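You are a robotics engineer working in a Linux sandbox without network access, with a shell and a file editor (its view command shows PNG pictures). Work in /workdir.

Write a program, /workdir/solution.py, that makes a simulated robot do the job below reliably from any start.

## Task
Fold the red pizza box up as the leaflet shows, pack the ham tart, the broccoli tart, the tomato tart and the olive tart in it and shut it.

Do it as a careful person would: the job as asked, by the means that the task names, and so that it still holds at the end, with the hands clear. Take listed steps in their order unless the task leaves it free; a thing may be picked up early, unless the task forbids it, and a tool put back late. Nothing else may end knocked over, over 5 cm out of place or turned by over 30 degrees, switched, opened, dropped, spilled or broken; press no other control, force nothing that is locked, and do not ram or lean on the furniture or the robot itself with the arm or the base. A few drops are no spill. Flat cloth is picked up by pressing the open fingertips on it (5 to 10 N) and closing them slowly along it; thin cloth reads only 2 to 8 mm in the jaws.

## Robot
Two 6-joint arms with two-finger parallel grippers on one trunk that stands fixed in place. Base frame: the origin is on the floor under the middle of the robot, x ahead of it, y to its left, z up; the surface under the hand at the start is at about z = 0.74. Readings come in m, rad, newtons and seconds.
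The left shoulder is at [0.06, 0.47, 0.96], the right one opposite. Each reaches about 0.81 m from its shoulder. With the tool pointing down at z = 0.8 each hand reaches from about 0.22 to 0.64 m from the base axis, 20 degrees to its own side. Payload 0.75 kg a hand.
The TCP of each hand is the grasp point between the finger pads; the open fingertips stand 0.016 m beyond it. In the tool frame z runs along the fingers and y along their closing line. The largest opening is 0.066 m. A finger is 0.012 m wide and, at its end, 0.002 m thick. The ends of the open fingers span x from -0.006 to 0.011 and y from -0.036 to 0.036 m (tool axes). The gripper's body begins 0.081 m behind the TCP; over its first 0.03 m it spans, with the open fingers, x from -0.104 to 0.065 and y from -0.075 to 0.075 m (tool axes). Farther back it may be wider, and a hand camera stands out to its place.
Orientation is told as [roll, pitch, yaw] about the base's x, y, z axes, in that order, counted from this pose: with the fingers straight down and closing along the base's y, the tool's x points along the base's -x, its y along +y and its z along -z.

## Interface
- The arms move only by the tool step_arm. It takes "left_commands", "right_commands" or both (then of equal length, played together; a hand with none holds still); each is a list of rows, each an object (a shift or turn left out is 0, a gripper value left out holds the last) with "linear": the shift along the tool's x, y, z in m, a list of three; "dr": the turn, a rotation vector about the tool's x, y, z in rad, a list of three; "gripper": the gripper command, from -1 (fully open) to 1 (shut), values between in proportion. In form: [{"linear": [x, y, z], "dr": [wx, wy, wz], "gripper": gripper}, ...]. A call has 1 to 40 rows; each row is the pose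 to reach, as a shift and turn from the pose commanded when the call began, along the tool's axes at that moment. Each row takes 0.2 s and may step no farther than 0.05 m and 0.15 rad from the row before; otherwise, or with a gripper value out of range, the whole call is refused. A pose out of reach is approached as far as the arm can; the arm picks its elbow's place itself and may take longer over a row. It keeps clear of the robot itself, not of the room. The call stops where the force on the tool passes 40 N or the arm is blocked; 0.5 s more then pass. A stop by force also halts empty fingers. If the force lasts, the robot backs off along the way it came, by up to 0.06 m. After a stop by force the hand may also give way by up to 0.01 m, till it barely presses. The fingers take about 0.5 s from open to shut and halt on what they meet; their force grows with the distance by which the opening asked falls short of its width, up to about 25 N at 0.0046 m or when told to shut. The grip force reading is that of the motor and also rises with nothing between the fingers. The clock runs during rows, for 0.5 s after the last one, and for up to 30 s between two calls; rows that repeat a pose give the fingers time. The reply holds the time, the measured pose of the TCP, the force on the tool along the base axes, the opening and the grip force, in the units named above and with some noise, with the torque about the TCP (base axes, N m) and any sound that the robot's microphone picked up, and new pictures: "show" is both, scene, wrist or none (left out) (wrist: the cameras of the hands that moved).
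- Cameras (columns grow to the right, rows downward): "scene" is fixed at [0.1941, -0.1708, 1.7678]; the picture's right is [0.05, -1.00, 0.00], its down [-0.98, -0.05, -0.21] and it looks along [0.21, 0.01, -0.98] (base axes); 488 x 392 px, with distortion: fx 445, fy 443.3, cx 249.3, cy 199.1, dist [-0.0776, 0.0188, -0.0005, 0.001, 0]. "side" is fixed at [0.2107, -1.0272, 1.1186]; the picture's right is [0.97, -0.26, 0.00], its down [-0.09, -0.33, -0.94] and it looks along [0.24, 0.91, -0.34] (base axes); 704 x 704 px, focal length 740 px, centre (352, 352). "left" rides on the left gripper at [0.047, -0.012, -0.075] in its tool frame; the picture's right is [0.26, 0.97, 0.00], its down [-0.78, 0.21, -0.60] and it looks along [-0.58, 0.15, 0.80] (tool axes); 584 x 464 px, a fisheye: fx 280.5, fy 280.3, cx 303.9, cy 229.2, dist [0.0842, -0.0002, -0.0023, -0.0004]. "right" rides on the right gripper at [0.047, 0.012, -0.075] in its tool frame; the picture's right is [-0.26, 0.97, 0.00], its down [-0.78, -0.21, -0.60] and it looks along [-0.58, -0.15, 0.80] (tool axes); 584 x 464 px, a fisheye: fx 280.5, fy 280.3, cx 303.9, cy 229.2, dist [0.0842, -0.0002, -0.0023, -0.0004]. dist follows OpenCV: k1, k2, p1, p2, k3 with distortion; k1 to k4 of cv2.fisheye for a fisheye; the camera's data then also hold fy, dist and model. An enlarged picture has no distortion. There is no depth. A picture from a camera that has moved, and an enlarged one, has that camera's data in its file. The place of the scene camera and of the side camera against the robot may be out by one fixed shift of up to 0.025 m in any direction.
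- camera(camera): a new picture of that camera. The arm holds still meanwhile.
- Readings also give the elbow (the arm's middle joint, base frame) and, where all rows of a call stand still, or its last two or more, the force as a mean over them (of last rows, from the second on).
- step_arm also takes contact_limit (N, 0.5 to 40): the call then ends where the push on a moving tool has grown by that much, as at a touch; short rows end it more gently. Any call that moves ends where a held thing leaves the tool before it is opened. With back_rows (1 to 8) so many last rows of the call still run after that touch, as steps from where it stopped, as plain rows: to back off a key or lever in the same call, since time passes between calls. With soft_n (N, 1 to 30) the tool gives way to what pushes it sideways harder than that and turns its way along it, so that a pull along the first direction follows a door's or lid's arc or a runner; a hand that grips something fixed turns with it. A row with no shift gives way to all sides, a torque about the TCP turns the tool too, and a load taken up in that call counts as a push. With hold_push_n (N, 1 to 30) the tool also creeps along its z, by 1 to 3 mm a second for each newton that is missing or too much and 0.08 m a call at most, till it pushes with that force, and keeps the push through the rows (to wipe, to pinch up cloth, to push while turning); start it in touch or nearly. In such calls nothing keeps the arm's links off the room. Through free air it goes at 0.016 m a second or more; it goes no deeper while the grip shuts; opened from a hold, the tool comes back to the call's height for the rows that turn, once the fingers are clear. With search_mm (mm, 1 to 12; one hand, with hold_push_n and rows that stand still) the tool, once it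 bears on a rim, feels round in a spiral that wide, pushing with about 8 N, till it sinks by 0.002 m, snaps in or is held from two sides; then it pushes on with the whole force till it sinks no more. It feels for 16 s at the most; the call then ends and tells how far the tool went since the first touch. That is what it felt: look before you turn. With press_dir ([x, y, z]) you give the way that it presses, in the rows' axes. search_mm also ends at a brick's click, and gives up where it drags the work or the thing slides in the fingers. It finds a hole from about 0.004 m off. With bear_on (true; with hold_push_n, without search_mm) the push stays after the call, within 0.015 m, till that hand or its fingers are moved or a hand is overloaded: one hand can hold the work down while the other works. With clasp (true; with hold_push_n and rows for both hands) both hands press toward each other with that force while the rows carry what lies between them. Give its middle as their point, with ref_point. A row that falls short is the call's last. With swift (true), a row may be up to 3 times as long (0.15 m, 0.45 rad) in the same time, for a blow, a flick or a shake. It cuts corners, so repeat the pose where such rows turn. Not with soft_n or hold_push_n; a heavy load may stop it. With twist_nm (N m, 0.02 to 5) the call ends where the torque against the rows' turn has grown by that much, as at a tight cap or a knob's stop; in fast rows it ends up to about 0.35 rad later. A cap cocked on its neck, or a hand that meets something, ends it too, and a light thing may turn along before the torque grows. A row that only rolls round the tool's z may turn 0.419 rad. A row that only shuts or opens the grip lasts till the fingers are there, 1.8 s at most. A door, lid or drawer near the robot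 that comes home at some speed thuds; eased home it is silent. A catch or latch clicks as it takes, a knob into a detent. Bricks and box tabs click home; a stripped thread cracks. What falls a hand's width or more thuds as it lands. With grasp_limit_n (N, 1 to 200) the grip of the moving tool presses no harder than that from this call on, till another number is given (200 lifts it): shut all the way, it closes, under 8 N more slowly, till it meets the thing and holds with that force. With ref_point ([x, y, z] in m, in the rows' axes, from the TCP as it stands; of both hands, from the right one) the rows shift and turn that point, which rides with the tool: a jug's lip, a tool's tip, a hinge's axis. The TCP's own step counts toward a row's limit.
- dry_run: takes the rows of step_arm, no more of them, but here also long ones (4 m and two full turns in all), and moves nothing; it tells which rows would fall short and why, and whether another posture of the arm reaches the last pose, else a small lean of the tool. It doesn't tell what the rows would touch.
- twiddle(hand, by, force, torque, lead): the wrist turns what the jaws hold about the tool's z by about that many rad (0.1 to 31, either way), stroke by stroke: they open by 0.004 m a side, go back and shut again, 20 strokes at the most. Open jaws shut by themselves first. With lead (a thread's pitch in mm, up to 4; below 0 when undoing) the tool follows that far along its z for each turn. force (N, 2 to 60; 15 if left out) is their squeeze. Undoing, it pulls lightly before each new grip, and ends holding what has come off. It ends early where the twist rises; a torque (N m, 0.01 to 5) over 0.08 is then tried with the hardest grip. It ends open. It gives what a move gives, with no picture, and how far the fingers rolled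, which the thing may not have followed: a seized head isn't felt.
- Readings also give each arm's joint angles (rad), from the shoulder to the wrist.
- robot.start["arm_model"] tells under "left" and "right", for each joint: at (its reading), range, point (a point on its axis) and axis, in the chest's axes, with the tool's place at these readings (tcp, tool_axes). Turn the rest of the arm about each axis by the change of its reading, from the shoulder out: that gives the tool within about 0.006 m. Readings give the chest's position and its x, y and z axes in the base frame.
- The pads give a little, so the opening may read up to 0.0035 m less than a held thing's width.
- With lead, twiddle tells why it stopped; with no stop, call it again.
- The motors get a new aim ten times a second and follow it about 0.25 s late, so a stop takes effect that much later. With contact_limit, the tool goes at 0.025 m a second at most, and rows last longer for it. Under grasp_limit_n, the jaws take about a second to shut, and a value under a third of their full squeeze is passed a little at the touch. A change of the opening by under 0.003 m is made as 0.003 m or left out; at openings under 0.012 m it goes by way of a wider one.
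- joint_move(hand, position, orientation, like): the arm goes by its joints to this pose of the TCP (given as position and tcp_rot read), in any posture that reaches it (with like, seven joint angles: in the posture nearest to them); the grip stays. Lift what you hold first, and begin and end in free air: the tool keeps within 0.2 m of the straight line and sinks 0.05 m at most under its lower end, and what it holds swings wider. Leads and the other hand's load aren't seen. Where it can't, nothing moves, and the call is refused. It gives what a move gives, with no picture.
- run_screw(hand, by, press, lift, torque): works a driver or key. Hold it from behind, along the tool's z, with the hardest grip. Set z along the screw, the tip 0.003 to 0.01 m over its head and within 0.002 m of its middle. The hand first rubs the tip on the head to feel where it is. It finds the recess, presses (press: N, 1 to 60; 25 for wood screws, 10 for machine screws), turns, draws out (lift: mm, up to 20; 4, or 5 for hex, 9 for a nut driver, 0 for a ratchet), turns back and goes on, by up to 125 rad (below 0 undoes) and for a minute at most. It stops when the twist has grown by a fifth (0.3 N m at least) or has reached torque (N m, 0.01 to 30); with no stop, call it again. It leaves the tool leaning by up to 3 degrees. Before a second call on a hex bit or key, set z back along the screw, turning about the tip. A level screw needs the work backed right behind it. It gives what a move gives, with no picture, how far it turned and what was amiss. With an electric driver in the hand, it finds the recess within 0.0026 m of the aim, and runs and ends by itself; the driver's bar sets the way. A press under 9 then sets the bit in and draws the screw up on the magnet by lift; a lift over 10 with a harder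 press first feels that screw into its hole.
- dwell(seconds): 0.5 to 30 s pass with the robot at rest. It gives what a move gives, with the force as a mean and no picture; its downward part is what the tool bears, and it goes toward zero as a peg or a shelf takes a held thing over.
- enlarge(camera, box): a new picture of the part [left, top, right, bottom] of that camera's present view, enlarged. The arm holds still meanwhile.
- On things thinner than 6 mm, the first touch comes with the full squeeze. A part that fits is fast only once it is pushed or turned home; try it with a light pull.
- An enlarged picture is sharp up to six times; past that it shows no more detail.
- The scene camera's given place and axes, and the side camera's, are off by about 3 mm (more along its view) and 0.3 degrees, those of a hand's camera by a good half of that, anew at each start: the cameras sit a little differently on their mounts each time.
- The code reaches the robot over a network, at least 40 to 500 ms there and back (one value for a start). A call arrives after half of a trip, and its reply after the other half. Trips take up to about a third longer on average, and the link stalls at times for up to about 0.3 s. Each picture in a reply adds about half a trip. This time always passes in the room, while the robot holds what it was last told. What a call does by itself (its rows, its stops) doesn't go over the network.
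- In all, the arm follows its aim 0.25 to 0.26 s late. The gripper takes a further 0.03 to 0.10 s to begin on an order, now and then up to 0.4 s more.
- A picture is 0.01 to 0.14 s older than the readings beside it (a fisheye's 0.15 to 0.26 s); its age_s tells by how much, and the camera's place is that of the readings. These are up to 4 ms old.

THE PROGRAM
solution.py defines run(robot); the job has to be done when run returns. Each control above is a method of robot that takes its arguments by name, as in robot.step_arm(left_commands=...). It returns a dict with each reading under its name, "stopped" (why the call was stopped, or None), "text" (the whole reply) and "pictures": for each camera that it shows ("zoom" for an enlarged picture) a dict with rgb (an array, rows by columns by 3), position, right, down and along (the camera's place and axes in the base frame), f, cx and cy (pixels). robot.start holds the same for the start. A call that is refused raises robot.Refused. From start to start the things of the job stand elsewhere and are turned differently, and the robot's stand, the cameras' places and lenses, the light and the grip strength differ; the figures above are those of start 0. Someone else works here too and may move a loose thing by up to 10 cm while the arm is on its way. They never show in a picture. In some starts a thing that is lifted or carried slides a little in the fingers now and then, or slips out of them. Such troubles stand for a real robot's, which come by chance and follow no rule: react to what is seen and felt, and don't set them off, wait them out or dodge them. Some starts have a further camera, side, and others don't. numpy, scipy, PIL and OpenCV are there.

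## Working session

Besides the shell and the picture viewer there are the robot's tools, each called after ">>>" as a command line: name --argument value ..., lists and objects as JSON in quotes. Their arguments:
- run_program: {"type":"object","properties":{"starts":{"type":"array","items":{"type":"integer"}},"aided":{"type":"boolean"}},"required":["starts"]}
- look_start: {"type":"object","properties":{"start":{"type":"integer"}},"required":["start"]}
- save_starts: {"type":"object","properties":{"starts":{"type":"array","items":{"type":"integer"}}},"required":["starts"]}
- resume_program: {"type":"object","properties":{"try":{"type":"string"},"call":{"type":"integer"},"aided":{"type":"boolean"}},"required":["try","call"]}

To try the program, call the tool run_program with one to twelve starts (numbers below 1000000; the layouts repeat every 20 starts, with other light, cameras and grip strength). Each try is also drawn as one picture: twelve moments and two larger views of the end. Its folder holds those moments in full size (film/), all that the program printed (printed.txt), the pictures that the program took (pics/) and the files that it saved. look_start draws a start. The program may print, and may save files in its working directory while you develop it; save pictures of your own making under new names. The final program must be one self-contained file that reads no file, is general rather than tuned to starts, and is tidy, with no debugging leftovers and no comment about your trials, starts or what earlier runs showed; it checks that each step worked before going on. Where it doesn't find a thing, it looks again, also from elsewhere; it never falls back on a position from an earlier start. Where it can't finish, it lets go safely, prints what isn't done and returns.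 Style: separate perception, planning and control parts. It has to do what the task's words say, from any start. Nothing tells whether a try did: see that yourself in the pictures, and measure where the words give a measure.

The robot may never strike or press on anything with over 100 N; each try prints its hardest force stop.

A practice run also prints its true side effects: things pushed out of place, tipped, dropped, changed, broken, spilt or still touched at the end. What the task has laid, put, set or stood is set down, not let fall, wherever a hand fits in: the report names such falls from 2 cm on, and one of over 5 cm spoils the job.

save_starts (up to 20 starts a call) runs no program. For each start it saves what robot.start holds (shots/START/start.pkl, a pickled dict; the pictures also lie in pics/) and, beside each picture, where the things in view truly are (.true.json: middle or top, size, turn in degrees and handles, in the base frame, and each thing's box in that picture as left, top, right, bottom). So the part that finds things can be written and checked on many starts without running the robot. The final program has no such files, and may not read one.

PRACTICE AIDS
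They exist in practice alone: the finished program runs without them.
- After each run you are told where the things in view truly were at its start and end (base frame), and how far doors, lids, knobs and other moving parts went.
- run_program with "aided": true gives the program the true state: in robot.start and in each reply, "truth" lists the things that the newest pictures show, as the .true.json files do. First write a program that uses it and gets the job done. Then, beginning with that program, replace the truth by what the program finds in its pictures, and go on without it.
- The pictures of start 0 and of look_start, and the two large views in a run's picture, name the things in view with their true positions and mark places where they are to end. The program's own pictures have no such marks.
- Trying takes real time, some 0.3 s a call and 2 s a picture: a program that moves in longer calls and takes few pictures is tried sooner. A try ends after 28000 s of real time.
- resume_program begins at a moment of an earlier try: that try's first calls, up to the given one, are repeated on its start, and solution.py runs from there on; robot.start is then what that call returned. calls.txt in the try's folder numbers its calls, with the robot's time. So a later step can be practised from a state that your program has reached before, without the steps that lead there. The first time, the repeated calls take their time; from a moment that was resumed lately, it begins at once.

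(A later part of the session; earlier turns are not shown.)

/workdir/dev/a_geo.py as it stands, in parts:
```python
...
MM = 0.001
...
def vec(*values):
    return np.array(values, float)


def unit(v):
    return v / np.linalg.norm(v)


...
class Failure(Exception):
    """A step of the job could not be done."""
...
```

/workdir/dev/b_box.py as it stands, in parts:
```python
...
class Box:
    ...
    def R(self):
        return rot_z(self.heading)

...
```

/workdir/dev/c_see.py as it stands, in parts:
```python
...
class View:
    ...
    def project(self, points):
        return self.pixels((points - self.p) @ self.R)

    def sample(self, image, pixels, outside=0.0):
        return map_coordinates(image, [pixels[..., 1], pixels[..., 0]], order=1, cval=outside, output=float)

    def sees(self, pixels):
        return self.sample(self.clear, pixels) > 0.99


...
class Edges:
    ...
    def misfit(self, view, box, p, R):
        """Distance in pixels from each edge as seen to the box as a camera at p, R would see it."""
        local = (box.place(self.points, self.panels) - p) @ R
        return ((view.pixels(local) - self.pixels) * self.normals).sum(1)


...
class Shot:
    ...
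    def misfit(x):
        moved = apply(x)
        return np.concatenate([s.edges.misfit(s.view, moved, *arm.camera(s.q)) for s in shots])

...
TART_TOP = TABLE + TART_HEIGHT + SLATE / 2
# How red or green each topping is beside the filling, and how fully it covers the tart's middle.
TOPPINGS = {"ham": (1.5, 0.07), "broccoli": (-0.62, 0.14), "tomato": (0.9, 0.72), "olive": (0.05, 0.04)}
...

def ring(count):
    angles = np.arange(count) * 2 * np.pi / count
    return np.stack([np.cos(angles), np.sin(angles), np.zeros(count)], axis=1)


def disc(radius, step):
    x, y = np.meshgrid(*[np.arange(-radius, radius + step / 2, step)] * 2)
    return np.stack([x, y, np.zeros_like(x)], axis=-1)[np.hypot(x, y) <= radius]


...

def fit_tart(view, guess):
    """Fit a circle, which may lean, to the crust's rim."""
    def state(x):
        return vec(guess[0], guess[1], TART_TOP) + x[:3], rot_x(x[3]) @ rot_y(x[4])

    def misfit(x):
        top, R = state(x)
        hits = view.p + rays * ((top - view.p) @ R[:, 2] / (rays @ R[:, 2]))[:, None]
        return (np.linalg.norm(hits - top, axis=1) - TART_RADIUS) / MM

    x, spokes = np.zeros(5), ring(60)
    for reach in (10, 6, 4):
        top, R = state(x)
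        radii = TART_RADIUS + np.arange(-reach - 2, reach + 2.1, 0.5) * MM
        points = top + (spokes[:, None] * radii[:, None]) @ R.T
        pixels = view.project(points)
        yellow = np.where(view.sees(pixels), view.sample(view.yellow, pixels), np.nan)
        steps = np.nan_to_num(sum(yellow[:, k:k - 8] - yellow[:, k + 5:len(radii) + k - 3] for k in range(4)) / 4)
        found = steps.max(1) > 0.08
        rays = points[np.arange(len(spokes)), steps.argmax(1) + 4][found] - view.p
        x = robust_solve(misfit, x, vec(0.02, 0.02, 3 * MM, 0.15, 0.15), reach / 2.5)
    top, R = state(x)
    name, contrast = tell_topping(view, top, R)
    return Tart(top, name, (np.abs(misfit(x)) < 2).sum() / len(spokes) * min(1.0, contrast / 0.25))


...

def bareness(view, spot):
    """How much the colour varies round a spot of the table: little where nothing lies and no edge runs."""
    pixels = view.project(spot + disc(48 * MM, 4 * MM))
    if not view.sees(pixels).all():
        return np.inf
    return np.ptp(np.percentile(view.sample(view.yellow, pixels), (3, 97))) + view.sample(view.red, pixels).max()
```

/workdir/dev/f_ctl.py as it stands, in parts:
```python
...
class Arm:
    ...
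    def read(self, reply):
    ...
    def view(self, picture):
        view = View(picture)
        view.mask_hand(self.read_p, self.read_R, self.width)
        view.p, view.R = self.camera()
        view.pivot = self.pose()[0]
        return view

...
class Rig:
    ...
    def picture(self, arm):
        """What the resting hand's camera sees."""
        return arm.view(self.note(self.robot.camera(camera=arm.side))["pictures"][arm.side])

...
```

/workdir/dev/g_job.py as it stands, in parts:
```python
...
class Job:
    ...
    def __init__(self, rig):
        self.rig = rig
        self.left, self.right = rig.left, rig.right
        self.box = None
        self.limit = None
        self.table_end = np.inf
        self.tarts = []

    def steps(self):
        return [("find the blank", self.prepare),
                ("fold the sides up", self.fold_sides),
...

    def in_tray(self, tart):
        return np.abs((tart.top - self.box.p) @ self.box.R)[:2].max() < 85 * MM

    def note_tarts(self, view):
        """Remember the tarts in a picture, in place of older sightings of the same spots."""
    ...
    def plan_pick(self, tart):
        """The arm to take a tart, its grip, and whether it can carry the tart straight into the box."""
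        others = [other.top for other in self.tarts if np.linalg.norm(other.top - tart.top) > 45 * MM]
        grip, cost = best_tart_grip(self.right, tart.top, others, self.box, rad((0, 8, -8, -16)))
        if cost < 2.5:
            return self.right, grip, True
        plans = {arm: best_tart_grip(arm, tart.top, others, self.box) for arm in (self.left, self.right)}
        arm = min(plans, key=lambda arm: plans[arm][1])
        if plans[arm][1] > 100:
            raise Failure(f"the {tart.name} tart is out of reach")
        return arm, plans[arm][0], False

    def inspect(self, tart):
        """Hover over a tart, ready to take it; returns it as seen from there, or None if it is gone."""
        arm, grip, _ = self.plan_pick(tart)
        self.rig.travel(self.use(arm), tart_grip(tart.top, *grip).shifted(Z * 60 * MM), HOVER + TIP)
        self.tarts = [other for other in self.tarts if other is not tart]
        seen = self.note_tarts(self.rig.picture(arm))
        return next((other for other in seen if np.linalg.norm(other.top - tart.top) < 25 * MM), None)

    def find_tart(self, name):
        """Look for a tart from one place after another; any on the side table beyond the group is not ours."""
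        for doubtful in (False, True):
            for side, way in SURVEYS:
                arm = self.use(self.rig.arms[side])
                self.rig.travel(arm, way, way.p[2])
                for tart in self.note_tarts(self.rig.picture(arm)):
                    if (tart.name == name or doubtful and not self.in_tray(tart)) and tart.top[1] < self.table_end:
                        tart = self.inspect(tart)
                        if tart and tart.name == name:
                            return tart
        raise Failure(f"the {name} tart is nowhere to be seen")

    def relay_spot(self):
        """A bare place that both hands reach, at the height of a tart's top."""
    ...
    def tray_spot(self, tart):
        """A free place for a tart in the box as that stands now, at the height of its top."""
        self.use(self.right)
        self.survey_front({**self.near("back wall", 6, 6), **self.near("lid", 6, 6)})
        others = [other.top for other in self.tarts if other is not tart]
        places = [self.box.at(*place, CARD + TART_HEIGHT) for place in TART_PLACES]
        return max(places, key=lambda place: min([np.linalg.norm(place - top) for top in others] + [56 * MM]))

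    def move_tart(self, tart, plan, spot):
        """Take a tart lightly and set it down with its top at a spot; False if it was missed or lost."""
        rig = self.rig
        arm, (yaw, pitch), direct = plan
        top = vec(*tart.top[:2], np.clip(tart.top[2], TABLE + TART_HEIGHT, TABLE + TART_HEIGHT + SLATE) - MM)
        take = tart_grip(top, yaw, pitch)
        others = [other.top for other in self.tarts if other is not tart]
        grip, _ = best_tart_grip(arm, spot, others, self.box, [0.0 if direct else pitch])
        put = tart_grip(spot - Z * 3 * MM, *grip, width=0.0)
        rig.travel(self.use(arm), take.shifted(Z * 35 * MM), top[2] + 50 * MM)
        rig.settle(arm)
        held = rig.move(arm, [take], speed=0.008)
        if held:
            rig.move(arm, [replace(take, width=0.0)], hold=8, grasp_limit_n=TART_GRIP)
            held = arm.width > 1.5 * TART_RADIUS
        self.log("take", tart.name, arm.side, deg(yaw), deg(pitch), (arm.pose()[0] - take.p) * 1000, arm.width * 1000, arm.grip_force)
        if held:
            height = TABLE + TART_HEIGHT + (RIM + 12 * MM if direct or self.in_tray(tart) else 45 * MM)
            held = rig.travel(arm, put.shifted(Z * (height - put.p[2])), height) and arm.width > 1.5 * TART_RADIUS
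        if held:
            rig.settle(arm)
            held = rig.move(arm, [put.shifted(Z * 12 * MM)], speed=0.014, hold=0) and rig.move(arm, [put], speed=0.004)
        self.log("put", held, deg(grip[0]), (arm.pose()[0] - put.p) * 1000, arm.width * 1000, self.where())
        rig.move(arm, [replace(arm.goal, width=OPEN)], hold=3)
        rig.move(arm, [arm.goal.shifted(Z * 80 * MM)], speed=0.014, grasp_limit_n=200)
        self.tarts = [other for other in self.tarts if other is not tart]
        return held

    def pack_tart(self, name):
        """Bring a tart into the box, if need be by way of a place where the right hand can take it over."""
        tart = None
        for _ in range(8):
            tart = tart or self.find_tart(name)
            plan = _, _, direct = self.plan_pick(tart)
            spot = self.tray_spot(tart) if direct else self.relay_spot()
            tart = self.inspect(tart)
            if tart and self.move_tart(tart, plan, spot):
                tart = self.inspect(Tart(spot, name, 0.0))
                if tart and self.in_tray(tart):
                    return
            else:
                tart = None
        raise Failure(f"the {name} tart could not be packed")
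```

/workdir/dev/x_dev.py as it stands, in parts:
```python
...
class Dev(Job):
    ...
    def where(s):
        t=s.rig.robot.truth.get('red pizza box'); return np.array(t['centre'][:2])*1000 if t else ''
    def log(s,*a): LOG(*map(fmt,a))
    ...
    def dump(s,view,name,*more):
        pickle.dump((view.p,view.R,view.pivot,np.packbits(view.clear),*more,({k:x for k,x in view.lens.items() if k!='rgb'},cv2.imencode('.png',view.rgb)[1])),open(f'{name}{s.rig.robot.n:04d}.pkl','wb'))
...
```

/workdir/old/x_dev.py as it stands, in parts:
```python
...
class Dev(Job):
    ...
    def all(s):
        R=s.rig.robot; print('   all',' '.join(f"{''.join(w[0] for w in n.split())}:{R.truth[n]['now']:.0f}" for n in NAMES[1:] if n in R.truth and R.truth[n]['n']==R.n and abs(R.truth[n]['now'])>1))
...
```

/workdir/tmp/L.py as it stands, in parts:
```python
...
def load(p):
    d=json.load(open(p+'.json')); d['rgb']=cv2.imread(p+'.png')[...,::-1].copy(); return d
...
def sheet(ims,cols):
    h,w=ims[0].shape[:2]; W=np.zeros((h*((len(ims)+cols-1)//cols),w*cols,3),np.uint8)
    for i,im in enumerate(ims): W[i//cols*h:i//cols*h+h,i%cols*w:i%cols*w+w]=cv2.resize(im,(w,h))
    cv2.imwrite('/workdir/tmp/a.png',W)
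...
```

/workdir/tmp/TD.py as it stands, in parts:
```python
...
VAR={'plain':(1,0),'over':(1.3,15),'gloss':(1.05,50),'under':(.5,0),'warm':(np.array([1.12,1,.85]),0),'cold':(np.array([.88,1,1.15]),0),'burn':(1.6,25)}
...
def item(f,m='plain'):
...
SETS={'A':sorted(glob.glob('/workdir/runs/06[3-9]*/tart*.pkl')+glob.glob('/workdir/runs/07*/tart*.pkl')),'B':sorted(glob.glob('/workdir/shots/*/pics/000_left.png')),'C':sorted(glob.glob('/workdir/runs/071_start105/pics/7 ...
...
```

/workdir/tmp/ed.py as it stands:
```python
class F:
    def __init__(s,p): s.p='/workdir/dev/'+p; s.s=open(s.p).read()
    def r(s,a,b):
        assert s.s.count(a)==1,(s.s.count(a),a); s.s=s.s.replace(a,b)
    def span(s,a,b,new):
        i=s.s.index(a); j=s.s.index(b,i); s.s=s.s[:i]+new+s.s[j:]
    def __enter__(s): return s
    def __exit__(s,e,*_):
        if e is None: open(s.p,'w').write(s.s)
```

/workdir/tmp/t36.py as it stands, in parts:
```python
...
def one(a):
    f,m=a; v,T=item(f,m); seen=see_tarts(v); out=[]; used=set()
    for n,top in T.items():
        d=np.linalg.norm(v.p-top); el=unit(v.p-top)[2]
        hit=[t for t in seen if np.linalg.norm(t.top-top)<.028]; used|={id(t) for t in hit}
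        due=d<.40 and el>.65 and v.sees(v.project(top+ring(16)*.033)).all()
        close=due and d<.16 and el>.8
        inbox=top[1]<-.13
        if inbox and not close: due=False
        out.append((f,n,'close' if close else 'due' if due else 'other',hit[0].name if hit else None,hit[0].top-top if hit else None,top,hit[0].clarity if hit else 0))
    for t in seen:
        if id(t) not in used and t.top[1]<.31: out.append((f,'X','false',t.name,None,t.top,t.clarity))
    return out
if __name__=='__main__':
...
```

View /workdir/tmp/a.png

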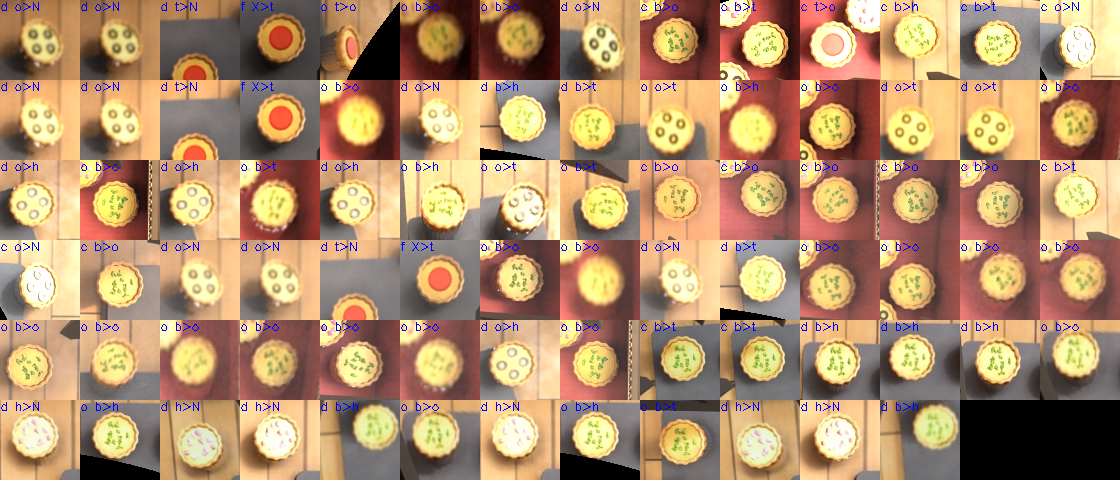

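```bash
cd /workdir && cat > tmp/t37.py <<'E'
exec(open('/workdir/tmp/TD.py').read())
KEEP=[]
old=tell_topping
def tell_topping(view,top,R):
    px=view.project(top+disc(18*MM,MM)@R.T); KEEP.append(np.stack([view.sample(view.log[...,k],px) for k in range(3)],1).astype(np.float32)); return 'x',1.0*view.sees(px).all()
def one(a):
    f,m=a; v,T=item(f,m); out=[]
    for n,top in T.items():
        d=np.linalg.norm(v.p-top); el=unit(v.p-top)[2]
        if d<.42 and el>.55 and v.sees(v.project(top+ring(16)*.028)).all() and (top[1]>-.13 or d<.16 and el>.8):
            t=fit_tart(v,top); t=fit_tart(v,t.top)
            if t.clarity>.7 and np.linalg.norm(t.top-top)<.022: out.append((f,m,n,d<.16 and el>.8,KEEP[-1]))
    return out
if __name__=='__main__':
    jobs=[(f,'plain') for f in SETS['A']]+[(f,m) for k,m in enumerate(list(VAR)[1:]) for f in SETS['A'][k%3::3]]+[(f,m) for m in ('plain','over','gloss') for f in SETS['B']+SETS['C']]
    with Pool(2) as P: o=[x for r in P.map(one,jobs,4) for x in r]
    pickle.dump(o,open('/workdir/tmp/tops.pkl','wb')); print(len(o))
E
time python3 tmp/t37.py
cat > tmp/t38.py <<'E'
exec(open('/workdir/tmp/TD.py').read())
o=pickle.load(open('/workdir/tmp/tops.pkl','rb')); spots=disc(18*MM,MM); r=np.linalg.norm(spots,axis=1)
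def feats(c):
    golden=c@vec(1,1,-.4); c=c-np.median(c[golden>=np.percentile(golden,70)],axis=0)
    s=np.linalg.norm(c,axis=1); t=c[s>=np.percentile(s,80)].mean(0); k=np.linalg.norm(t)
    return t@vec(1,-1,0)/k,t@vec(0,1,-1)/k,np.percentile(s[r<10*MM],20)/k,k
Fe=np.array([feats(x[4]) for x in o]); col={'ham':(255,0,255),'broccoli':(0,160,0),'tomato':(0,0,255),'olive':(0,0,0)}
ims=[]
for (a,b,ra,rb) in ((0,1,(-1,1.5),(-1.5,1)),(3,2,(0,3),(0,1.1))):
    im=np.full((420,520,3),255,np.uint8); X_=lambda x:int((x-ra[0])/np.ptp(ra)*520); Y_=lambda y:int(420-(y-rb[0])/np.ptp(rb)*420)
    for g in np.arange(-1.5,3,.5): cv2.line(im,(X_(g),0),(X_(g),420),(150,)*3 if g==0 else (225,)*3); cv2.line(im,(0,Y_(g)),(520,Y_(g)),(150,)*3 if g==0 else (225,)*3)
    for x,f in zip(o,Fe): cv2.circle(im,(X_(f[a]),Y_(f[b])),2 if x[3] else 1,col[x[2]],1 if x[3] else -1)
    ims.append(im)
sheet(ims,2)
E
python3 tmp/t38.py
```

```text
2562
real	0m23.831s
user	0m36.778s
sys	0m8.697s
```

View /workdir/tmp/a.png

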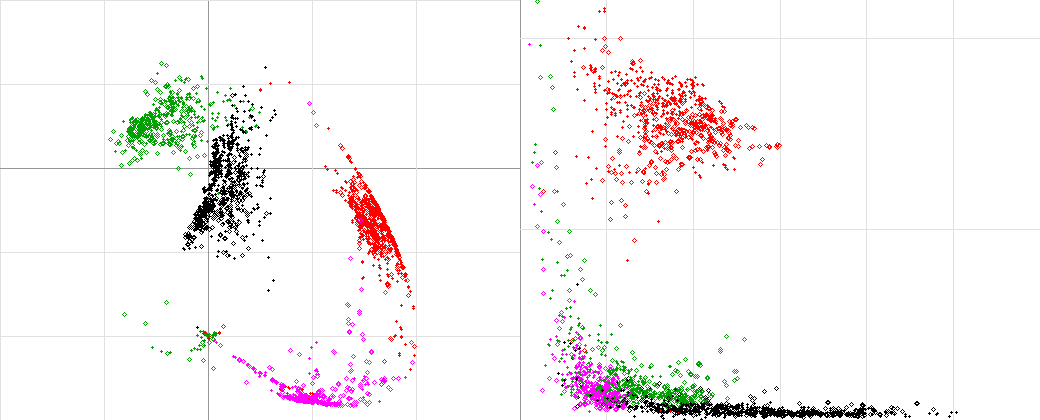

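```bash
cd /workdir && cat > tmp/p2.py <<'E'
TOPPINGS = {"ham": (0.5, -1.3, 0.07), "broccoli": (-0.2, 0.28, 0.1), "tomato": (0.75, -0.3, 0.72), "olive": (0.1, -0.1, 0.03)}
W=eval(os.environ.get('W','(2.5,1,2.5)'))
def yellow_discs(view):
    cell = 2 * MM
    x, y = np.meshgrid(np.arange(0.16, 0.76, cell), np.arange(-0.46, 0.44, cell))
    grid = np.stack([x, y, np.full_like(x, TART_TOP)], axis=-1)
    pixels = view.project(grid)
    seen = view.sees(pixels)

    def at(image, offset):
        return np.roll(image, -np.round(offset[1::-1] / cell).astype(int), axis=(0, 1))

    def standing_out(image):
        flat = cv2.GaussianBlur(view.sample(image, pixels), (0, 0), 1)
        inner, outer = (np.where(seen, values, np.nan) for values in (cv2.dilate(flat, None), flat))
        return np.mean([np.nan_to_num(np.clip(at(inner, 19 * MM * d) - at(outer, 33 * MM * d), -0.1, 0.2))
                        for d in ring(16)], axis=0)
    score = cv2.GaussianBlur(np.maximum(standing_out(view.yellow), standing_out(view.log @ vec(-0.7, 1.1, 0))), (0, 0), 2)
    return grid[(score == cv2.dilate(score, np.ones((31, 31)))) & (score > 0.08)]

def tell_topping(view, top, R):
    spots = disc(18 * MM, MM)
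    pixels = view.project(top + spots @ R.T)
    colours = np.stack([view.sample(view.log[..., k], pixels) for k in range(3)], axis=1)
    golden = colours @ vec(1, 1, -0.3)
    colours -= np.median(colours[golden >= np.percentile(golden, 70)], axis=0)
    strength = np.linalg.norm(colours, axis=1)
    topping = colours[strength >= np.percentile(strength, 80)].mean(0)
    contrast = np.linalg.norm(topping) + 1e-9
    cover = np.percentile(strength[np.linalg.norm(spots, axis=1) < 10 * MM], 20)
    traits = vec(*-np.diff(topping), cover) / contrast
    name = min(TOPPINGS, key=lambda name: np.linalg.norm((traits - TOPPINGS[name]) * W))
    return name, contrast * view.sees(pixels).all()
E
time P=p2.py python3 tmp/t36.py A,plain,1 A,over,3 A,gloss,3 A,under,3 B,plain,1 C,plain,1
```

```text
A,plain,1   | close 341 miss 0 wrong 0 xy95 14.5 z -1.9+-2.2 | due 382 miss 6 wrong 0 | other 1745 miss 1353 wrong 22 | false 1
A,over,3    | close 116 miss 0 wrong 4 xy95 14.4 z -1.9+-2.0 | due 126 miss 7 wrong 5 | other 582 miss 437 wrong 22 | false 1
A,gloss,3   | close 116 miss 0 wrong 2 xy95 14.1 z -2.1+-1.7 | due 126 miss 7 wrong 2 | other 582 miss 451 wrong 19 | false 1
A,under,3   | close 116 miss 0 wrong 0 xy95 14.4 z -1.8+-2.0 | due 126 miss 5 wrong 0 | other 582 miss 427 wrong 9 | false 1
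B,plain,1   | close 0 miss 0 wrong 0 | due 78 miss 0 wrong 0 | other 82 miss 50 wrong 0 | false 0
C,plain,1   | close 12 miss 0 wrong 0 xy95 5.3 z -6.2+-0.9 | due 30 miss 6 wrong 0 | other 62 miss 46 wrong 0 | false 0
real	0m44.661s
user	1m18.610s
sys	0m7.651s
```

View /workdir/tmp/a.png

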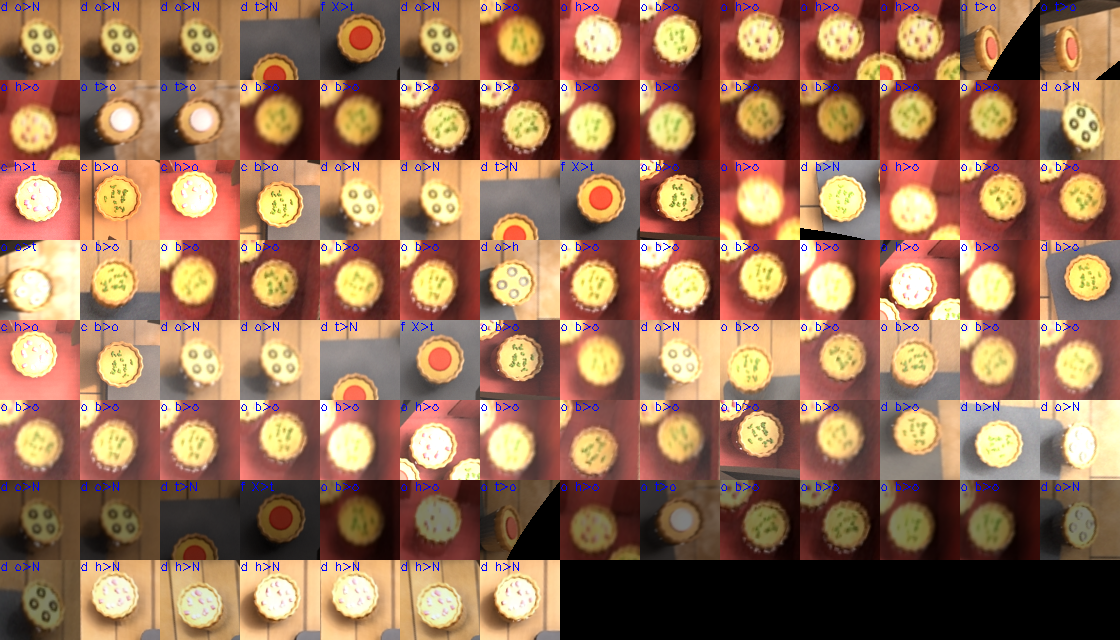

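```bash
cd /workdir && cat > tmp/t39.py <<'E'
exec(open('/workdir/tmp/TD.py').read()); exec(open('/workdir/tmp/p2.py').read().replace('    return grid[(score','    global SC; SC=grid,score\n    return grid[(score'))
for f in SETS['C'][4:]:
    v,T=item(f); top=T['ham']
    if not v.sees(v.project(top[None])).all(): continue
    g=yellow_discs(v); grid,sc=SC; m=np.linalg.norm(grid-top,axis=-1)<.035; c=grid[m][sc[m].argmax()]; t=fit_tart(v,c)
    print(f[-13:],'score %.3f'%sc[m].max(),'el %.2f'%unit(v.p-top)[2],t.name,'clar %.2f'%t.clarity,'contrast %.2f'%tell_topping(v,t.top,np.eye(3))[1])
last={}
for f in SETS['A']:
    T=pickle.load(open(f,'rb'))[4]; d=f.split('/')[3]
    for n,t in T.items():
        c=np.array(t['centre']); p=last.get((d,n))
        if p is not None and np.linalg.norm(c-p[0])>.01 and int(f[-8:-4])-p[1]<9: print(d,n,p[1],f[-8:-4],p[0]*1000,c*1000)
        last[d,n]=(c,t['n'])
E
python3 tmp/t39.py
```

```text
731_right.png score 0.158 el 0.94 ham clar 0.87 contrast 0.32
/738_left.png score 0.184 el 0.84 tomato clar 0.26 contrast 0.13
742_right.png score 0.174 el 0.71 ham clar 0.33 contrast 0.16
/745_left.png score 0.174 el 0.87 tomato clar 0.35 contrast 0.16
/765_left.png score 0.183 el 0.84 tomato clar 0.16 contrast 0.08
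770_right.png score 0.174 el 0.71 ham clar 0.37 contrast 0.15
/774_left.png score 0.174 el 0.87 olive clar 0.39 contrast 0.17
063_start29 tomato 656 0658 [402. 107. 759.] [416.  11. 759.]
068_start30 tomato 887 0890 [268. -12. 751.] [252. -10. 751.]
070_start49 ham 775 0778 [313. 109. 757.] [252. 137. 751.]
```

```bash
cd /workdir && cat > tmp/t40.py <<'E'
exec(open('/workdir/tmp/TD.py').read())
from scipy.optimize import minimize
o=pickle.load(open('/workdir/tmp/tops.pkl','rb')); spots=disc(18*MM,MM); r=np.linalg.norm(spots,axis=1)/MM
o=[x for x in o if x[1]!='burn' and not ('071_' in x[0] and x[1]!='plain')]
N=list(TOPPINGS); y=np.array([N.index(x[2]) for x in o]); close=np.array([x[3] for x in o]); plain=np.array([x[1]=='plain' for x in o])
def feats(c,ref,rmax,pct):
    if ref=='gold': g=c@vec(1,1,-.3); m=np.median(c[g>=np.percentile(g,70)],axis=0)
    elif ref=='ring': m=np.median(c[r>13],axis=0)
    elif ref=='ringb': g=c[:,1]; k=r>13; m=np.median(c[k&(g>=np.percentile(g[k],40))],axis=0)
    c=(c-m)[r<rmax]; q=r[r<rmax]
    s=np.linalg.norm(c,axis=1); t=c[s>=np.percentile(s,pct)].mean(0); k=np.linalg.norm(t)+1e-9
    return *(t/k),np.percentile(s[q<9],20)/k,np.median(s[q<5])/k,k
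def fit(Fe):
    A=np.c_[Fe,np.ones(len(Fe))]; w=1+3*close; Y1=np.eye(4)[y]
    def L(p):
        Wt=p.reshape(-1,4); z=A@Wt; z-=z.max(1,keepdims=True); P=np.exp(z); P/=P.sum(1,keepdims=True)
        return -(w*np.log(P[np.arange(len(y)),y])).sum()+.1*(Wt[:-1]**2).sum(),(A.T@((P-Y1)*w[:,None])+.2*np.r_[Wt[:-1],np.zeros((1,4))]).ravel()
    Wt=minimize(L,np.zeros(A.shape[1]*4),jac=True,method='L-BFGS-B').x.reshape(-1,4); e=(A@Wt).argmax(1)!=y
    return f'close {e[close&plain].sum()}+{e[close&~plain].sum()} far {e[~close&plain].sum()}+{e[~close&~plain].sum()}',Wt
if __name__=='__main__':
  print(close.sum(),(~close).sum())
  for ref in ('gold','ring','ringb'):
    for rmax in (18,15):
        for pct in (80,90):
            Fe=np.array([feats(x[4],ref,rmax,pct) for x in o]); print(ref,rmax,pct,*[fit(Fe[:,c])[0]+' |' for c in ([0,1,2,3],[0,1,2,3,4],[0,1,2,3,4,5])])
E
time python3 tmp/t40.py
```

```text
936 1342
gold 18 80 close 0+3 far 1+13 | close 0+3 far 3+6 | close 0+1 far 2+7 |
gold 18 90 close 0+4 far 1+12 | close 0+3 far 3+6 | close 0+1 far 1+7 |
gold 15 80 close 0+2 far 1+13 | close 0+2 far 2+7 | close 0+1 far 2+7 |
gold 15 90 close 0+3 far 0+11 | close 0+3 far 3+6 | close 0+1 far 1+6 |
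ring 18 80 close 0+2 far 2+11 | close 0+2 far 2+11 | close 0+2 far 0+4 |
ring 18 90 close 0+2 far 0+7 | close 0+2 far 1+7 | close 0+2 far 0+2 |
ring 15 80 close 0+2 far 0+9 | close 0+2 far 0+8 | close 0+1 far 0+2 |
ring 15 90 close 0+1 far 0+6 | close 0+1 far 1+6 | close 0+1 far 0+3 |
ringb 18 80 close 0+3 far 4+9 | close 0+3 far 2+9 | close 0+2 far 1+12 |
ringb 18 90 close 0+3 far 2+8 | close 0+2 far 2+8 | close 0+2 far 1+8 |
ringb 15 80 close 0+2 far 3+8 | close 0+2 far 2+8 | close 0+2 far 0+6 |
ringb 15 90 close 0+3 far 1+7 | close 0+2 far 1+7 | close 0+1 far 0+6 |
real	0m6.610s
user	0m6.510s
sys	0m0.065s
```

```bash
cd /workdir && cat > tmp/t41.py <<'E'
__name__='x'; exec(open('/workdir/tmp/t40.py').read())
np.set_printoptions(precision=2)
F0=np.array([feats(x[4],'ring',15,90) for x in o])
for lab,Fe in (('rg,gb,cover',np.c_[F0[:,0]-F0[:,1],F0[:,1]-F0[:,2],F0[:,3]]),('r,g,b,cover',F0[:,:4]),('rg,b,cover',np.c_[F0[:,0]-F0[:,1],F0[:,2],F0[:,3]])):
    M=np.array([np.median(Fe[y==k],axis=0) for k in range(4)]); d=Fe.shape[1]; w=1+3*close
    def D(p): return (((Fe[:,None]-p[d:].reshape(4,d))*p[:d])**2).sum(2)
    def L(p):
        z=-D(p); z-=z.max(1,keepdims=True); return -(w*(z[np.arange(len(y)),y]-np.log(np.exp(z).sum(1)))).sum()+100*((p[d:]-M.ravel())**2).sum()+.05*(p[:d]**2).sum()
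    p=minimize(L,np.r_[np.ones(d)*3,M.ravel()]).x; p=np.r_[p[:d].round(1),p[d:].round(2)]; e=D(p).argmin(1)!=y
    print(lab,f'close {e[close&plain].sum()}+{e[close&~plain].sum()} far {e[~close&plain].sum()}+{e[~close&~plain].sum()}',p[:d],p[d:].reshape(4,d).tolist())
print('contrast',np.percentile(F0[:,5],(0,.5,2,10)))
E
python3 tmp/t41.py
```

```text
rg,gb,cover close 1+3 far 0+13 [ 5.9  3.  11. ] [[0.23, -0.97, 0.26], [-0.37, 0.44, 0.2], [0.68, -0.29, 0.71], [0.04, -0.2, 0.3]]
r,g,b,cover close 0+1 far 0+6 [ 9.9 10.7  2.4  8.1] [[-0.28, -0.74, 0.72, 0.25], [-0.77, -0.4, -0.64, 0.08], [-0.1, -0.79, -0.55, 0.73], [-0.66, -0.7, -0.6, 0.16]]
rg,b,cover close 0+2 far 0+8 [ 8.   3.8 16.5] [[0.33, 0.5, 0.22], [-0.36, -0.84, 0.26], [0.66, -0.51, 0.75], [-0.09, -0.23, 0.31]]
contrast [0.08 0.19 0.26 0.38]
```

```bash
cd /workdir && python3 - <<'E'
exec(open('tmp/ed.py').read())
s=open('dev/c_see.py').read()
def between(s,a,b,new):
    i=s.index(a); j=s.index(b,i); return s[:i]+new+s[j:]
s=between(s,'# How red or green each topping','def ring(count)','''# How each topping's red, green and blue differ from the filling's, and how fully it covers the tart's middle.
TOPPINGS = {"ham": (-0.28, -0.74, 0.72, 0.25), "broccoli": (-0.77, -0.4, -0.64, 0.08),
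            "tomato": (-0.1, -0.79, -0.55, 0.73), "olive": (-0.66, -0.7, -0.6, 0.16)}


@dataclass
class Tart:
    """The middle of a tart's top, and the traits of its topping."""

    top: np.ndarray
    traits: np.ndarray

    def unlikeness(self, name):
        return np.linalg.norm((self.traits - TOPPINGS[name]) * (4.1, 4.4, 1, 3.4))


''')
s=between(s,'def yellow_discs','def fit_tart','''def golden_discs(view):
    """Places within the arms' reach where a patch of a tart's size is yellower, or else paler, than all round it."""
    cell = 2 * MM
    x, y = np.meshgrid(np.arange(0.16, 0.76, cell), np.arange(-0.46, 0.44, cell))
    grid = np.stack([x, y, np.full_like(x, TART_TOP)], axis=-1)
    pixels = view.project(grid)

    def at(image, offset):
        return np.roll(image, -np.round(offset[1::-1] / cell).astype(int), axis=(0, 1))

    def excess(image):
        flat = cv2.GaussianBlur(view.sample(image, pixels), (0, 0), 1)
        inner, outer = (np.where(view.sees(pixels), values, np.nan) for values in (cv2.dilate(flat, None), flat))
        return np.mean([np.nan_to_num(np.clip(at(inner, 19 * MM * d) - at(outer, 33 * MM * d), -0.1, 0.2))
                        for d in ring(16)], axis=0)

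    score = cv2.GaussianBlur(np.maximum(excess(view.yellow), excess(view.log @ vec(-0.7, 1.1, 0))), (0, 0), 2)
    return grid[(score == cv2.dilate(score, np.ones((31, 31)))) & (score > 0.08)]


def topping_traits(view, top, R):
    """The traits of a tart's topping, and how much it stands out from the filling round it."""
    spots = disc(18 * MM, MM)
    radii, pixels = np.linalg.norm(spots, axis=1), view.project(top + spots @ R.T)
    colours = np.stack([view.sample(view.log[..., k], pixels) for k in range(3)], axis=1)
    colours -= np.median(colours[radii > 13 * MM], axis=0)
    strength, within = np.linalg.norm(colours, axis=1), radii < 15 * MM
    topping = colours[within & (strength >= np.percentile(strength[within], 90))].mean(0)
    contrast = np.linalg.norm(topping) + 1e-9
    cover = np.percentile(strength[radii < 9 * MM], 20)
    return vec(*topping, cover) / contrast, contrast * view.sees(pixels).all()


''')
s=s.replace('''"""Fit a circle, which may lean, to the crust's rim."""''','''"""Fit a circle, which may lean, to the crust's rim; returns the tart and how clearly it shows (0 to 1)."""''')
s=between(s,'    name, contrast = tell_topping(view, top, R)','def bareness','''    traits, contrast = topping_traits(view, top, R)
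    return Tart(top, traits), (np.abs(misfit(x)) < 2).sum() / len(spokes) * min(1.0, contrast / 0.12)


def see_tarts(view):
    """The tarts that a picture shows clearly, from near by and from above."""
    fits = [fit_tart(view, guess) for guess in golden_discs(view)
            if np.linalg.norm(view.p - guess) < 0.45 and unit(view.p - guess)[2] > 0.5]
    return [tart for tart, clarity in fits if clarity > 0.5]


''')
open('dev/c_see.py','w').write(s)
with F('g_job.py') as f:
    f.r('''        self.tarts = []

''','''        self.tarts = []
        self.packed = {}

''')
    f.r('''    def in_tray(self, tart):
        return np.abs((tart.top - self.box.p) @ self.box.R)[:2].max() < 85 * MM
''','''    def place_in_box(self, tart):
        return ((tart.top - self.box.p) @ self.box.R)[:2]

    def in_tray(self, tart):
        return np.abs(self.place_in_box(tart)).max() < 85 * MM

    def name_of(self, tart):
        """Which of the tarts still to be packed this is; None for a packed one, or one beyond the table's end."""
        gaps = [np.linalg.norm(self.place_in_box(tart) - place) for place in self.packed.values()]
        if tart.top[1] > self.table_end or min(gaps, default=1) < 35 * MM:
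            return None
        return min((name for name in TOPPINGS if name not in self.packed), key=tart.unlikeness)
''')
    f.r('raise Failure(f"the {tart.name} tart is out of reach")','raise Failure(f"the {min(TOPPINGS, key=tart.unlikeness)} tart is out of reach")')
    f.r('''        """Look for a tart from one place after another; any on the side table beyond the group is not ours."""
        for doubtful''','''        """Look for a tart from one place after another; if all are there in the end, it is the one most like it."""
        def ranked(tarts):
            return sorted(filter(self.name_of, tarts), key=lambda tart: tart.unlikeness(name))

        for doubtful''')
    f.r('''                for tart in self.note_tarts(self.rig.picture(arm)):
                    if (tart.name == name or doubtful and not self.in_tray(tart)) and tart.top[1] < self.table_end:
                        tart = self.inspect(tart)
                        if tart and tart.name == name:
                            return tart
        raise Failure(f"the {name} tart is nowhere to be seen")
''','''                for tart in ranked(self.note_tarts(self.rig.picture(arm))):
                    if doubtful or self.name_of(tart) == name:
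                        tart = self.inspect(tart)
                        if tart and self.name_of(tart) == name:
                            return tart
        if len(ranked(self.tarts)) + len(self.packed) < len(TOPPINGS):
            raise Failure(f"the {name} tart is nowhere to be seen")
        return ranked(self.tarts)[0]
''')
    f.r('self.log("take", tart.name,','self.log("take", self.name_of(tart),')
    f.r('''            if tart and self.move_tart(tart, plan, spot):
                tart = self.inspect(Tart(spot, name, 0.0))
                if tart and self.in_tray(tart):
                    return
''','''            if tart and self.name_of(tart) and self.move_tart(tart, plan, spot):
                tart = self.inspect(replace(tart, top=spot))
                if tart and self.in_tray(tart):
                    self.packed[name] = self.place_in_box(tart)
                    return
''')
with F('x_dev.py') as f:
    f.r("        for t in seen:\n","        for t in seen:\n            t=copy(t); t.name=min(TOPPINGS,key=t.unlikeness); t.clarity=t.unlikeness(t.name)/10\n")
s=open('tmp/t36.py').read()
s=s.replace("seen=see_tarts(v);","seen=see_tarts(v)\n    for t in seen: t.name=min(TOPPINGS,key=t.unlikeness); t.clarity=1\n   ")
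open('tmp/t36.py','w').write(s)
E
time python3 tmp/t36.py A,plain,1 A,over,3 A,gloss,3 A,under,3 A,cold,3 B,plain,1 B,over,1 C,plain,1
```

```text
A,plain,1   | close 341 miss 0 wrong 0 xy95 14.5 z -1.9+-2.2 | due 382 miss 6 wrong 1 | other 1745 miss 1352 wrong 10 | false 1
A,over,3    | close 116 miss 0 wrong 1 xy95 14.4 z -1.9+-2.0 | due 126 miss 4 wrong 2 | other 582 miss 433 wrong 7 | false 1
A,gloss,3   | close 116 miss 0 wrong 0 xy95 14.1 z -2.1+-1.7 | due 126 miss 6 wrong 0 | other 582 miss 444 wrong 9 | false 1
A,under,3   | close 116 miss 0 wrong 0 xy95 14.4 z -1.8+-2.0 | due 126 miss 5 wrong 0 | other 582 miss 427 wrong 4 | false 1
A,cold,3    | close 116 miss 0 wrong 0 xy95 13.5 z -1.8+-2.1 | due 126 miss 4 wrong 0 | other 582 miss 429 wrong 4 | false 1
B,plain,1   | close 0 miss 0 wrong 0 | due 78 miss 0 wrong 0 | other 82 miss 50 wrong 1 | false 0
B,over,1    | close 0 miss 0 wrong 0 | due 78 miss 0 wrong 2 | other 82 miss 50 wrong 0 | false 0
C,plain,1   | close 12 miss 0 wrong 0 xy95 5.3 z -6.2+-0.9 | due 30 miss 2 wrong 0 | other 62 miss 46 wrong 0 | false 0
real	1m1.192s
user	1m49.507s
sys	0m9.378s
```

View /workdir/tmp/a.png

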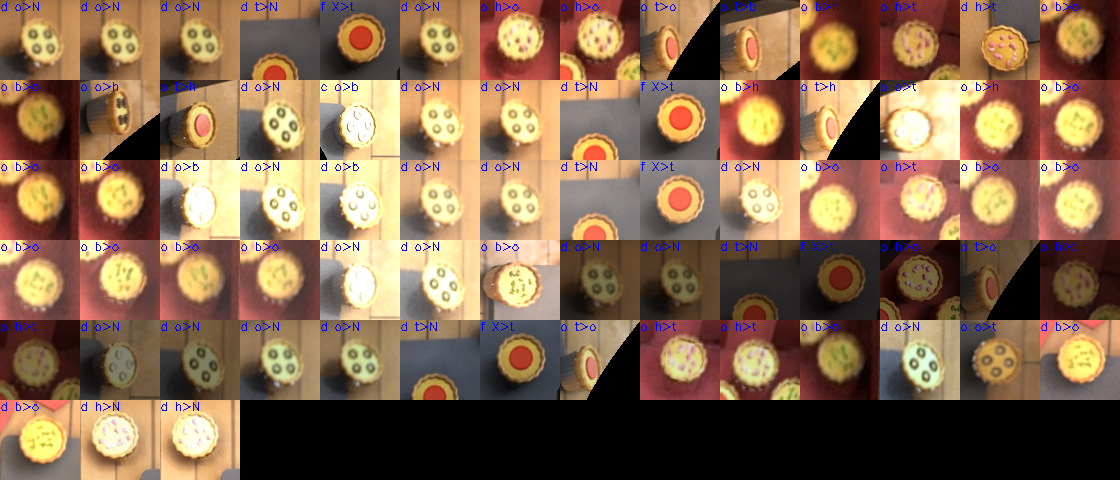

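```bash
cd /workdir && cat > tmp/t42.py <<'E'
exec(open('/workdir/tmp/TD.py').read())
def one(a):
    f,m=a; v,T=item(f,m); out=[]
    fits=[fit_tart(v,g) for g in golden_discs(v) if np.linalg.norm(v.p-g)<.45 and unit(v.p-g)[2]>.5]
    for n,top in T.items():
        d=np.linalg.norm(v.p-top); el=unit(v.p-top)[2]; hit=[c for t,c in fits if np.linalg.norm(t.top-top)<.028]
        if d<.40 and el>.65 and v.sees(v.project(top+ring(16)*.03)).all() and (top[1]>-.13 or d<.16 and el>.8): out.append(('close' if d<.16 and el>.8 else 'far',max(hit+[-1]),f[14:-4],n))
    for t,c in fits:
        if t.top[1]<.31 and all(np.linalg.norm(t.top-top)>.035 for top in T.values()): out.append(('false',c,f[14:-4],(t.top[:2]*1000).round()))
    return out
if __name__=='__main__':
    np.set_printoptions(precision=2)
    with Pool(2) as P:
      for m,k in (('plain',1),('gloss',2)):
        o=[x for r in P.map(one,[(f,m) for f in (SETS['A']+SETS['B'])[::k]],4) for x in r]
        for z in ('close','far','false'):
            q=sorted((x for x in o if x[0]==z),key=lambda x:x[1],reverse=z=='false'); print(m,z,len(q),np.array([x[1] for x in q[:14]]),[x[2:] for x in q[:3]])
E
python3 tmp/t42.py; ./lg 070 49 | grep -A3 "tarts#77[0-5]" | cut -c1-140 | head -8
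```

```text
plain close 375 [0.57 0.58 0.6  0.6  0.62 0.62 0.63 0.63 0.63 0.65 0.65 0.65 0.65 0.67] [('070_start28/tart0751', 'broccoli'), ('070_start24/tart0827', 'tomato'), ('070_start24/tart0775', 'broccoli')]
plain far 479 [-1.    0.    0.35  0.43  0.45  0.47  0.5   0.52  0.55  0.58  0.58  0.6   0.6   0.62] [('063_start29/tart0658', 'tomato'), ('070_start22/tart0671', 'broccoli'), ('070_start39/tart0767', 'olive')]
plain false 1807 [0.92 0.38 0.37 0.37 0.37 0.37 0.35 0.35 0.35 0.35 0.35 0.35 0.35 0.33] [('063_start29/tart0658', array([410.,  52.])), ('068_start26/tart0806', array([ 507., -357.])), ('068_start33/tart0784', array([ 497., -356.]))]
gloss close 192 [0.7  0.72 0.73 0.73 0.75 0.77 0.78 0.78 0.78 0.78 0.8  0.8  0.8  0.82] [('063_start3/tart0934', 'olive'), ('070_start24/tart0733', 'ham'), ('070_start40/tart0714', 'ham')]
gloss far 236 [0.   0.17 0.24 0.28 0.43 0.45 0.5  0.5  0.53 0.53 0.55 0.55 0.55 0.6 ] [('070_start22/tart0671', 'broccoli'), ('063_start29/tart0656', 'olive'), ('070_start39/tart0799', 'olive')]
gloss false 420 [0.43 0.42 0.3  0.3  0.3  0.3  0.3  0.28 0.28 0.27 0.27 0.27 0.27 0.27] [('063_start29/tart0676', array([363., -81.])), ('070_start49/tart0924', array([377., -89.])), ('063_start5/tart0668', array([ 253., -251.]))]
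 tarts#775 t83[8,-5,-3] o78[5,-8,-2] h78[6,-4,-3]
 tarts#778 h78[9,-8,0]
 tarts#781 
 tarts#783 b95[6,-4,-4] o83[6,-7,-2]
```

```bash
cd /workdir && python3 - <<'E'
exec(open('tmp/ed.py').read())
with F('c_see.py') as f:
    f.r('if clarity > 0.5]','if clarity > 0.45]')
s=open('dev/g_job.py').read()
i=s.index('    def pack_tart(self, name):')
s=s[:i]+'''    def pack_tart(self, name):
        """Bring a tart into the box, if need be by way of a place where the right hand can take it over."""
        tart = None
        for _ in range(10):
            found = tart or self.find_tart(name)
            plan = _, _, direct = self.plan_pick(found)
            spot = self.tray_spot(found) if direct else self.relay_spot()
            tart = self.inspect(found)
            if not tart or not self.name_of(tart):
                tart = None
            elif np.linalg.norm((tart.top - found.top)[:2]) < 8 * MM:
                tart = self.inspect(replace(tart, top=spot)) if self.move_tart(tart, plan, spot) else None
                if tart and self.in_tray(tart):
                    self.packed[name] = self.place_in_box(tart)
                    return
        raise Failure(f"the {name} tart could not be packed")


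'''
open('dev/g_job.py','w').write(s)
E
grep -n "Tart(\|see_tarts\|\.name" tmp/dry2.py | cut -c1-260
```

```text
(no output)
```

>>> save_starts --starts '[1020,1021,1022,1023,1024,1025,1026,1027,1028,1029,1030,1031,1032,1033,1034,1035,1036,1037,1038,1039]'

```text
shots/1020: start.pkl, pics/000_scene.true.json, pics/000_right.true.json, pics/000_left.true.json, pics/000_side.true.json
shots/1021: start.pkl, pics/000_scene.true.json, pics/000_right.true.json, pics/000_left.true.json, pics/000_side.true.json
shots/1022: start.pkl, pics/000_scene.true.json, pics/000_right.true.json, pics/000_left.true.json, pics/000_side.true.json
shots/1023: start.pkl, pics/000_scene.true.json, pics/000_right.true.json, pics/000_left.true.json, pics/000_side.true.json
shots/1024: start.pkl, pics/000_scene.true.json, pics/000_right.true.json, pics/000_left.true.json, pics/000_side.true.json
shots/1025: start.pkl, pics/000_scene.true.json, pics/000_right.true.json, pics/000_left.true.json, pics/000_side.true.json
shots/1026: start.pkl, pics/000_scene.true.json, pics/000_right.true.json, pics/000_left.true.json, pics/000_side.true.json
shots/1027: start.pkl, pics/000_scene.true.json, pics/000_right.true.json, pics/000_left.true.json, pics/000_side.true.json
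shots/1028: start.pkl, pics/000_scene.true.json, pics/000_right.true.json, pics/000_left.true.json, pics/000_side.true.json
shots/1029: start.pkl, pics/000_scene.true.json, pics/000_right.true.json, pics/000_left.true.json, pics/000_side.true.json
shots/1030: start.pkl, pics/000_scene.true.json, pics/000_right.true.json, pics/000_left.true.json, pics/000_side.true.json
shots/1031: start.pkl, pics/000_scene.true.json, pics/000_right.true.json, pics/000_left.true.json, pics/000_side.true.json
shots/1032: start.pkl, pics/000_scene.true.json, pics/000_right.true.json, pics/000_left.true.json, pics/000_side.true.json
shots/1033: start.pkl, pics/000_scene.true.json, pics/000_right.true.json, pics/000_left.true.json, pics/000_side.true.json
shots/1034: start.pkl, pics/000_scene.true.json, pics/000_right.true.json, pics/000_left.true.json, pics/000_side.true.json
shots/1035: start.pkl, pics/000_scene.true.json, pics/000_right.true.json, pics/000_left.true.json, pics/000_side.true.json
shots/1036: start.pkl, pics/000_scene.true.json, pics/000_right.true.json, pics/000_left.true.json, pics/000_side.true.json
shots/1037: start.pkl, pics/000_scene.true.json, pics/000_right.true.json, pics/000_left.true.json, pics/000_side.true.json
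shots/1038: start.pkl, pics/000_scene.true.json, pics/000_right.true.json, pics/000_left.true.json, pics/000_side.true.json
shots/1039: start.pkl, pics/000_scene.true.json, pics/000_right.true.json, pics/000_left.true.json, pics/000_side.true.json
```

>>> save_starts --starts '[1040,1041,1042,1043,1044,1045,1046,1047,1048,1049,1050,1051,1052,1053,1054,1055,1056,1057,1058,1059]'

```text
shots/1040: start.pkl, pics/000_scene.true.json, pics/000_right.true.json, pics/000_left.true.json, pics/000_side.true.json
shots/1041: start.pkl, pics/000_scene.true.json, pics/000_right.true.json, pics/000_left.true.json, pics/000_side.true.json
shots/1042: start.pkl, pics/000_scene.true.json, pics/000_right.true.json, pics/000_left.true.json, pics/000_side.true.json
shots/1043: start.pkl, pics/000_scene.true.json, pics/000_right.true.json, pics/000_left.true.json, pics/000_side.true.json
shots/1044: start.pkl, pics/000_scene.true.json, pics/000_right.true.json, pics/000_left.true.json, pics/000_side.true.json
shots/1045: start.pkl, pics/000_scene.true.json, pics/000_right.true.json, pics/000_left.true.json, pics/000_side.true.json
shots/1046: start.pkl, pics/000_scene.true.json, pics/000_right.true.json, pics/000_left.true.json, pics/000_side.true.json
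shots/1047: start.pkl, pics/000_scene.true.json, pics/000_right.true.json, pics/000_left.true.json, pics/000_side.true.json
shots/1048: start.pkl, pics/000_scene.true.json, pics/000_right.true.json, pics/000_left.true.json, pics/000_side.true.json
shots/1049: start.pkl, pics/000_scene.true.json, pics/000_right.true.json, pics/000_left.true.json, pics/000_side.true.json
shots/1050: start.pkl, pics/000_scene.true.json, pics/000_right.true.json, pics/000_left.true.json, pics/000_side.true.json
shots/1051: start.pkl, pics/000_scene.true.json, pics/000_right.true.json, pics/000_left.true.json, pics/000_side.true.json
shots/1052: start.pkl, pics/000_scene.true.json, pics/000_right.true.json, pics/000_left.true.json, pics/000_side.true.json
shots/1053: start.pkl, pics/000_scene.true.json, pics/000_right.true.json, pics/000_left.true.json, pics/000_side.true.json
shots/1054: start.pkl, pics/000_scene.true.json, pics/000_right.true.json, pics/000_left.true.json, pics/000_side.true.json
shots/1055: start.pkl, pics/000_scene.true.json, pics/000_right.true.json, pics/000_left.true.json, pics/000_side.true.json
shots/1056: start.pkl, pics/000_scene.true.json, pics/000_right.true.json, pics/000_left.true.json, pics/000_side.true.json
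shots/1057: start.pkl, pics/000_scene.true.json, pics/000_right.true.json, pics/000_left.true.json, pics/000_side.true.json
shots/1058: start.pkl, pics/000_scene.true.json, pics/000_right.true.json, pics/000_left.true.json, pics/000_side.true.json
shots/1059: start.pkl, pics/000_scene.true.json, pics/000_right.true.json, pics/000_left.true.json, pics/000_side.true.json
```

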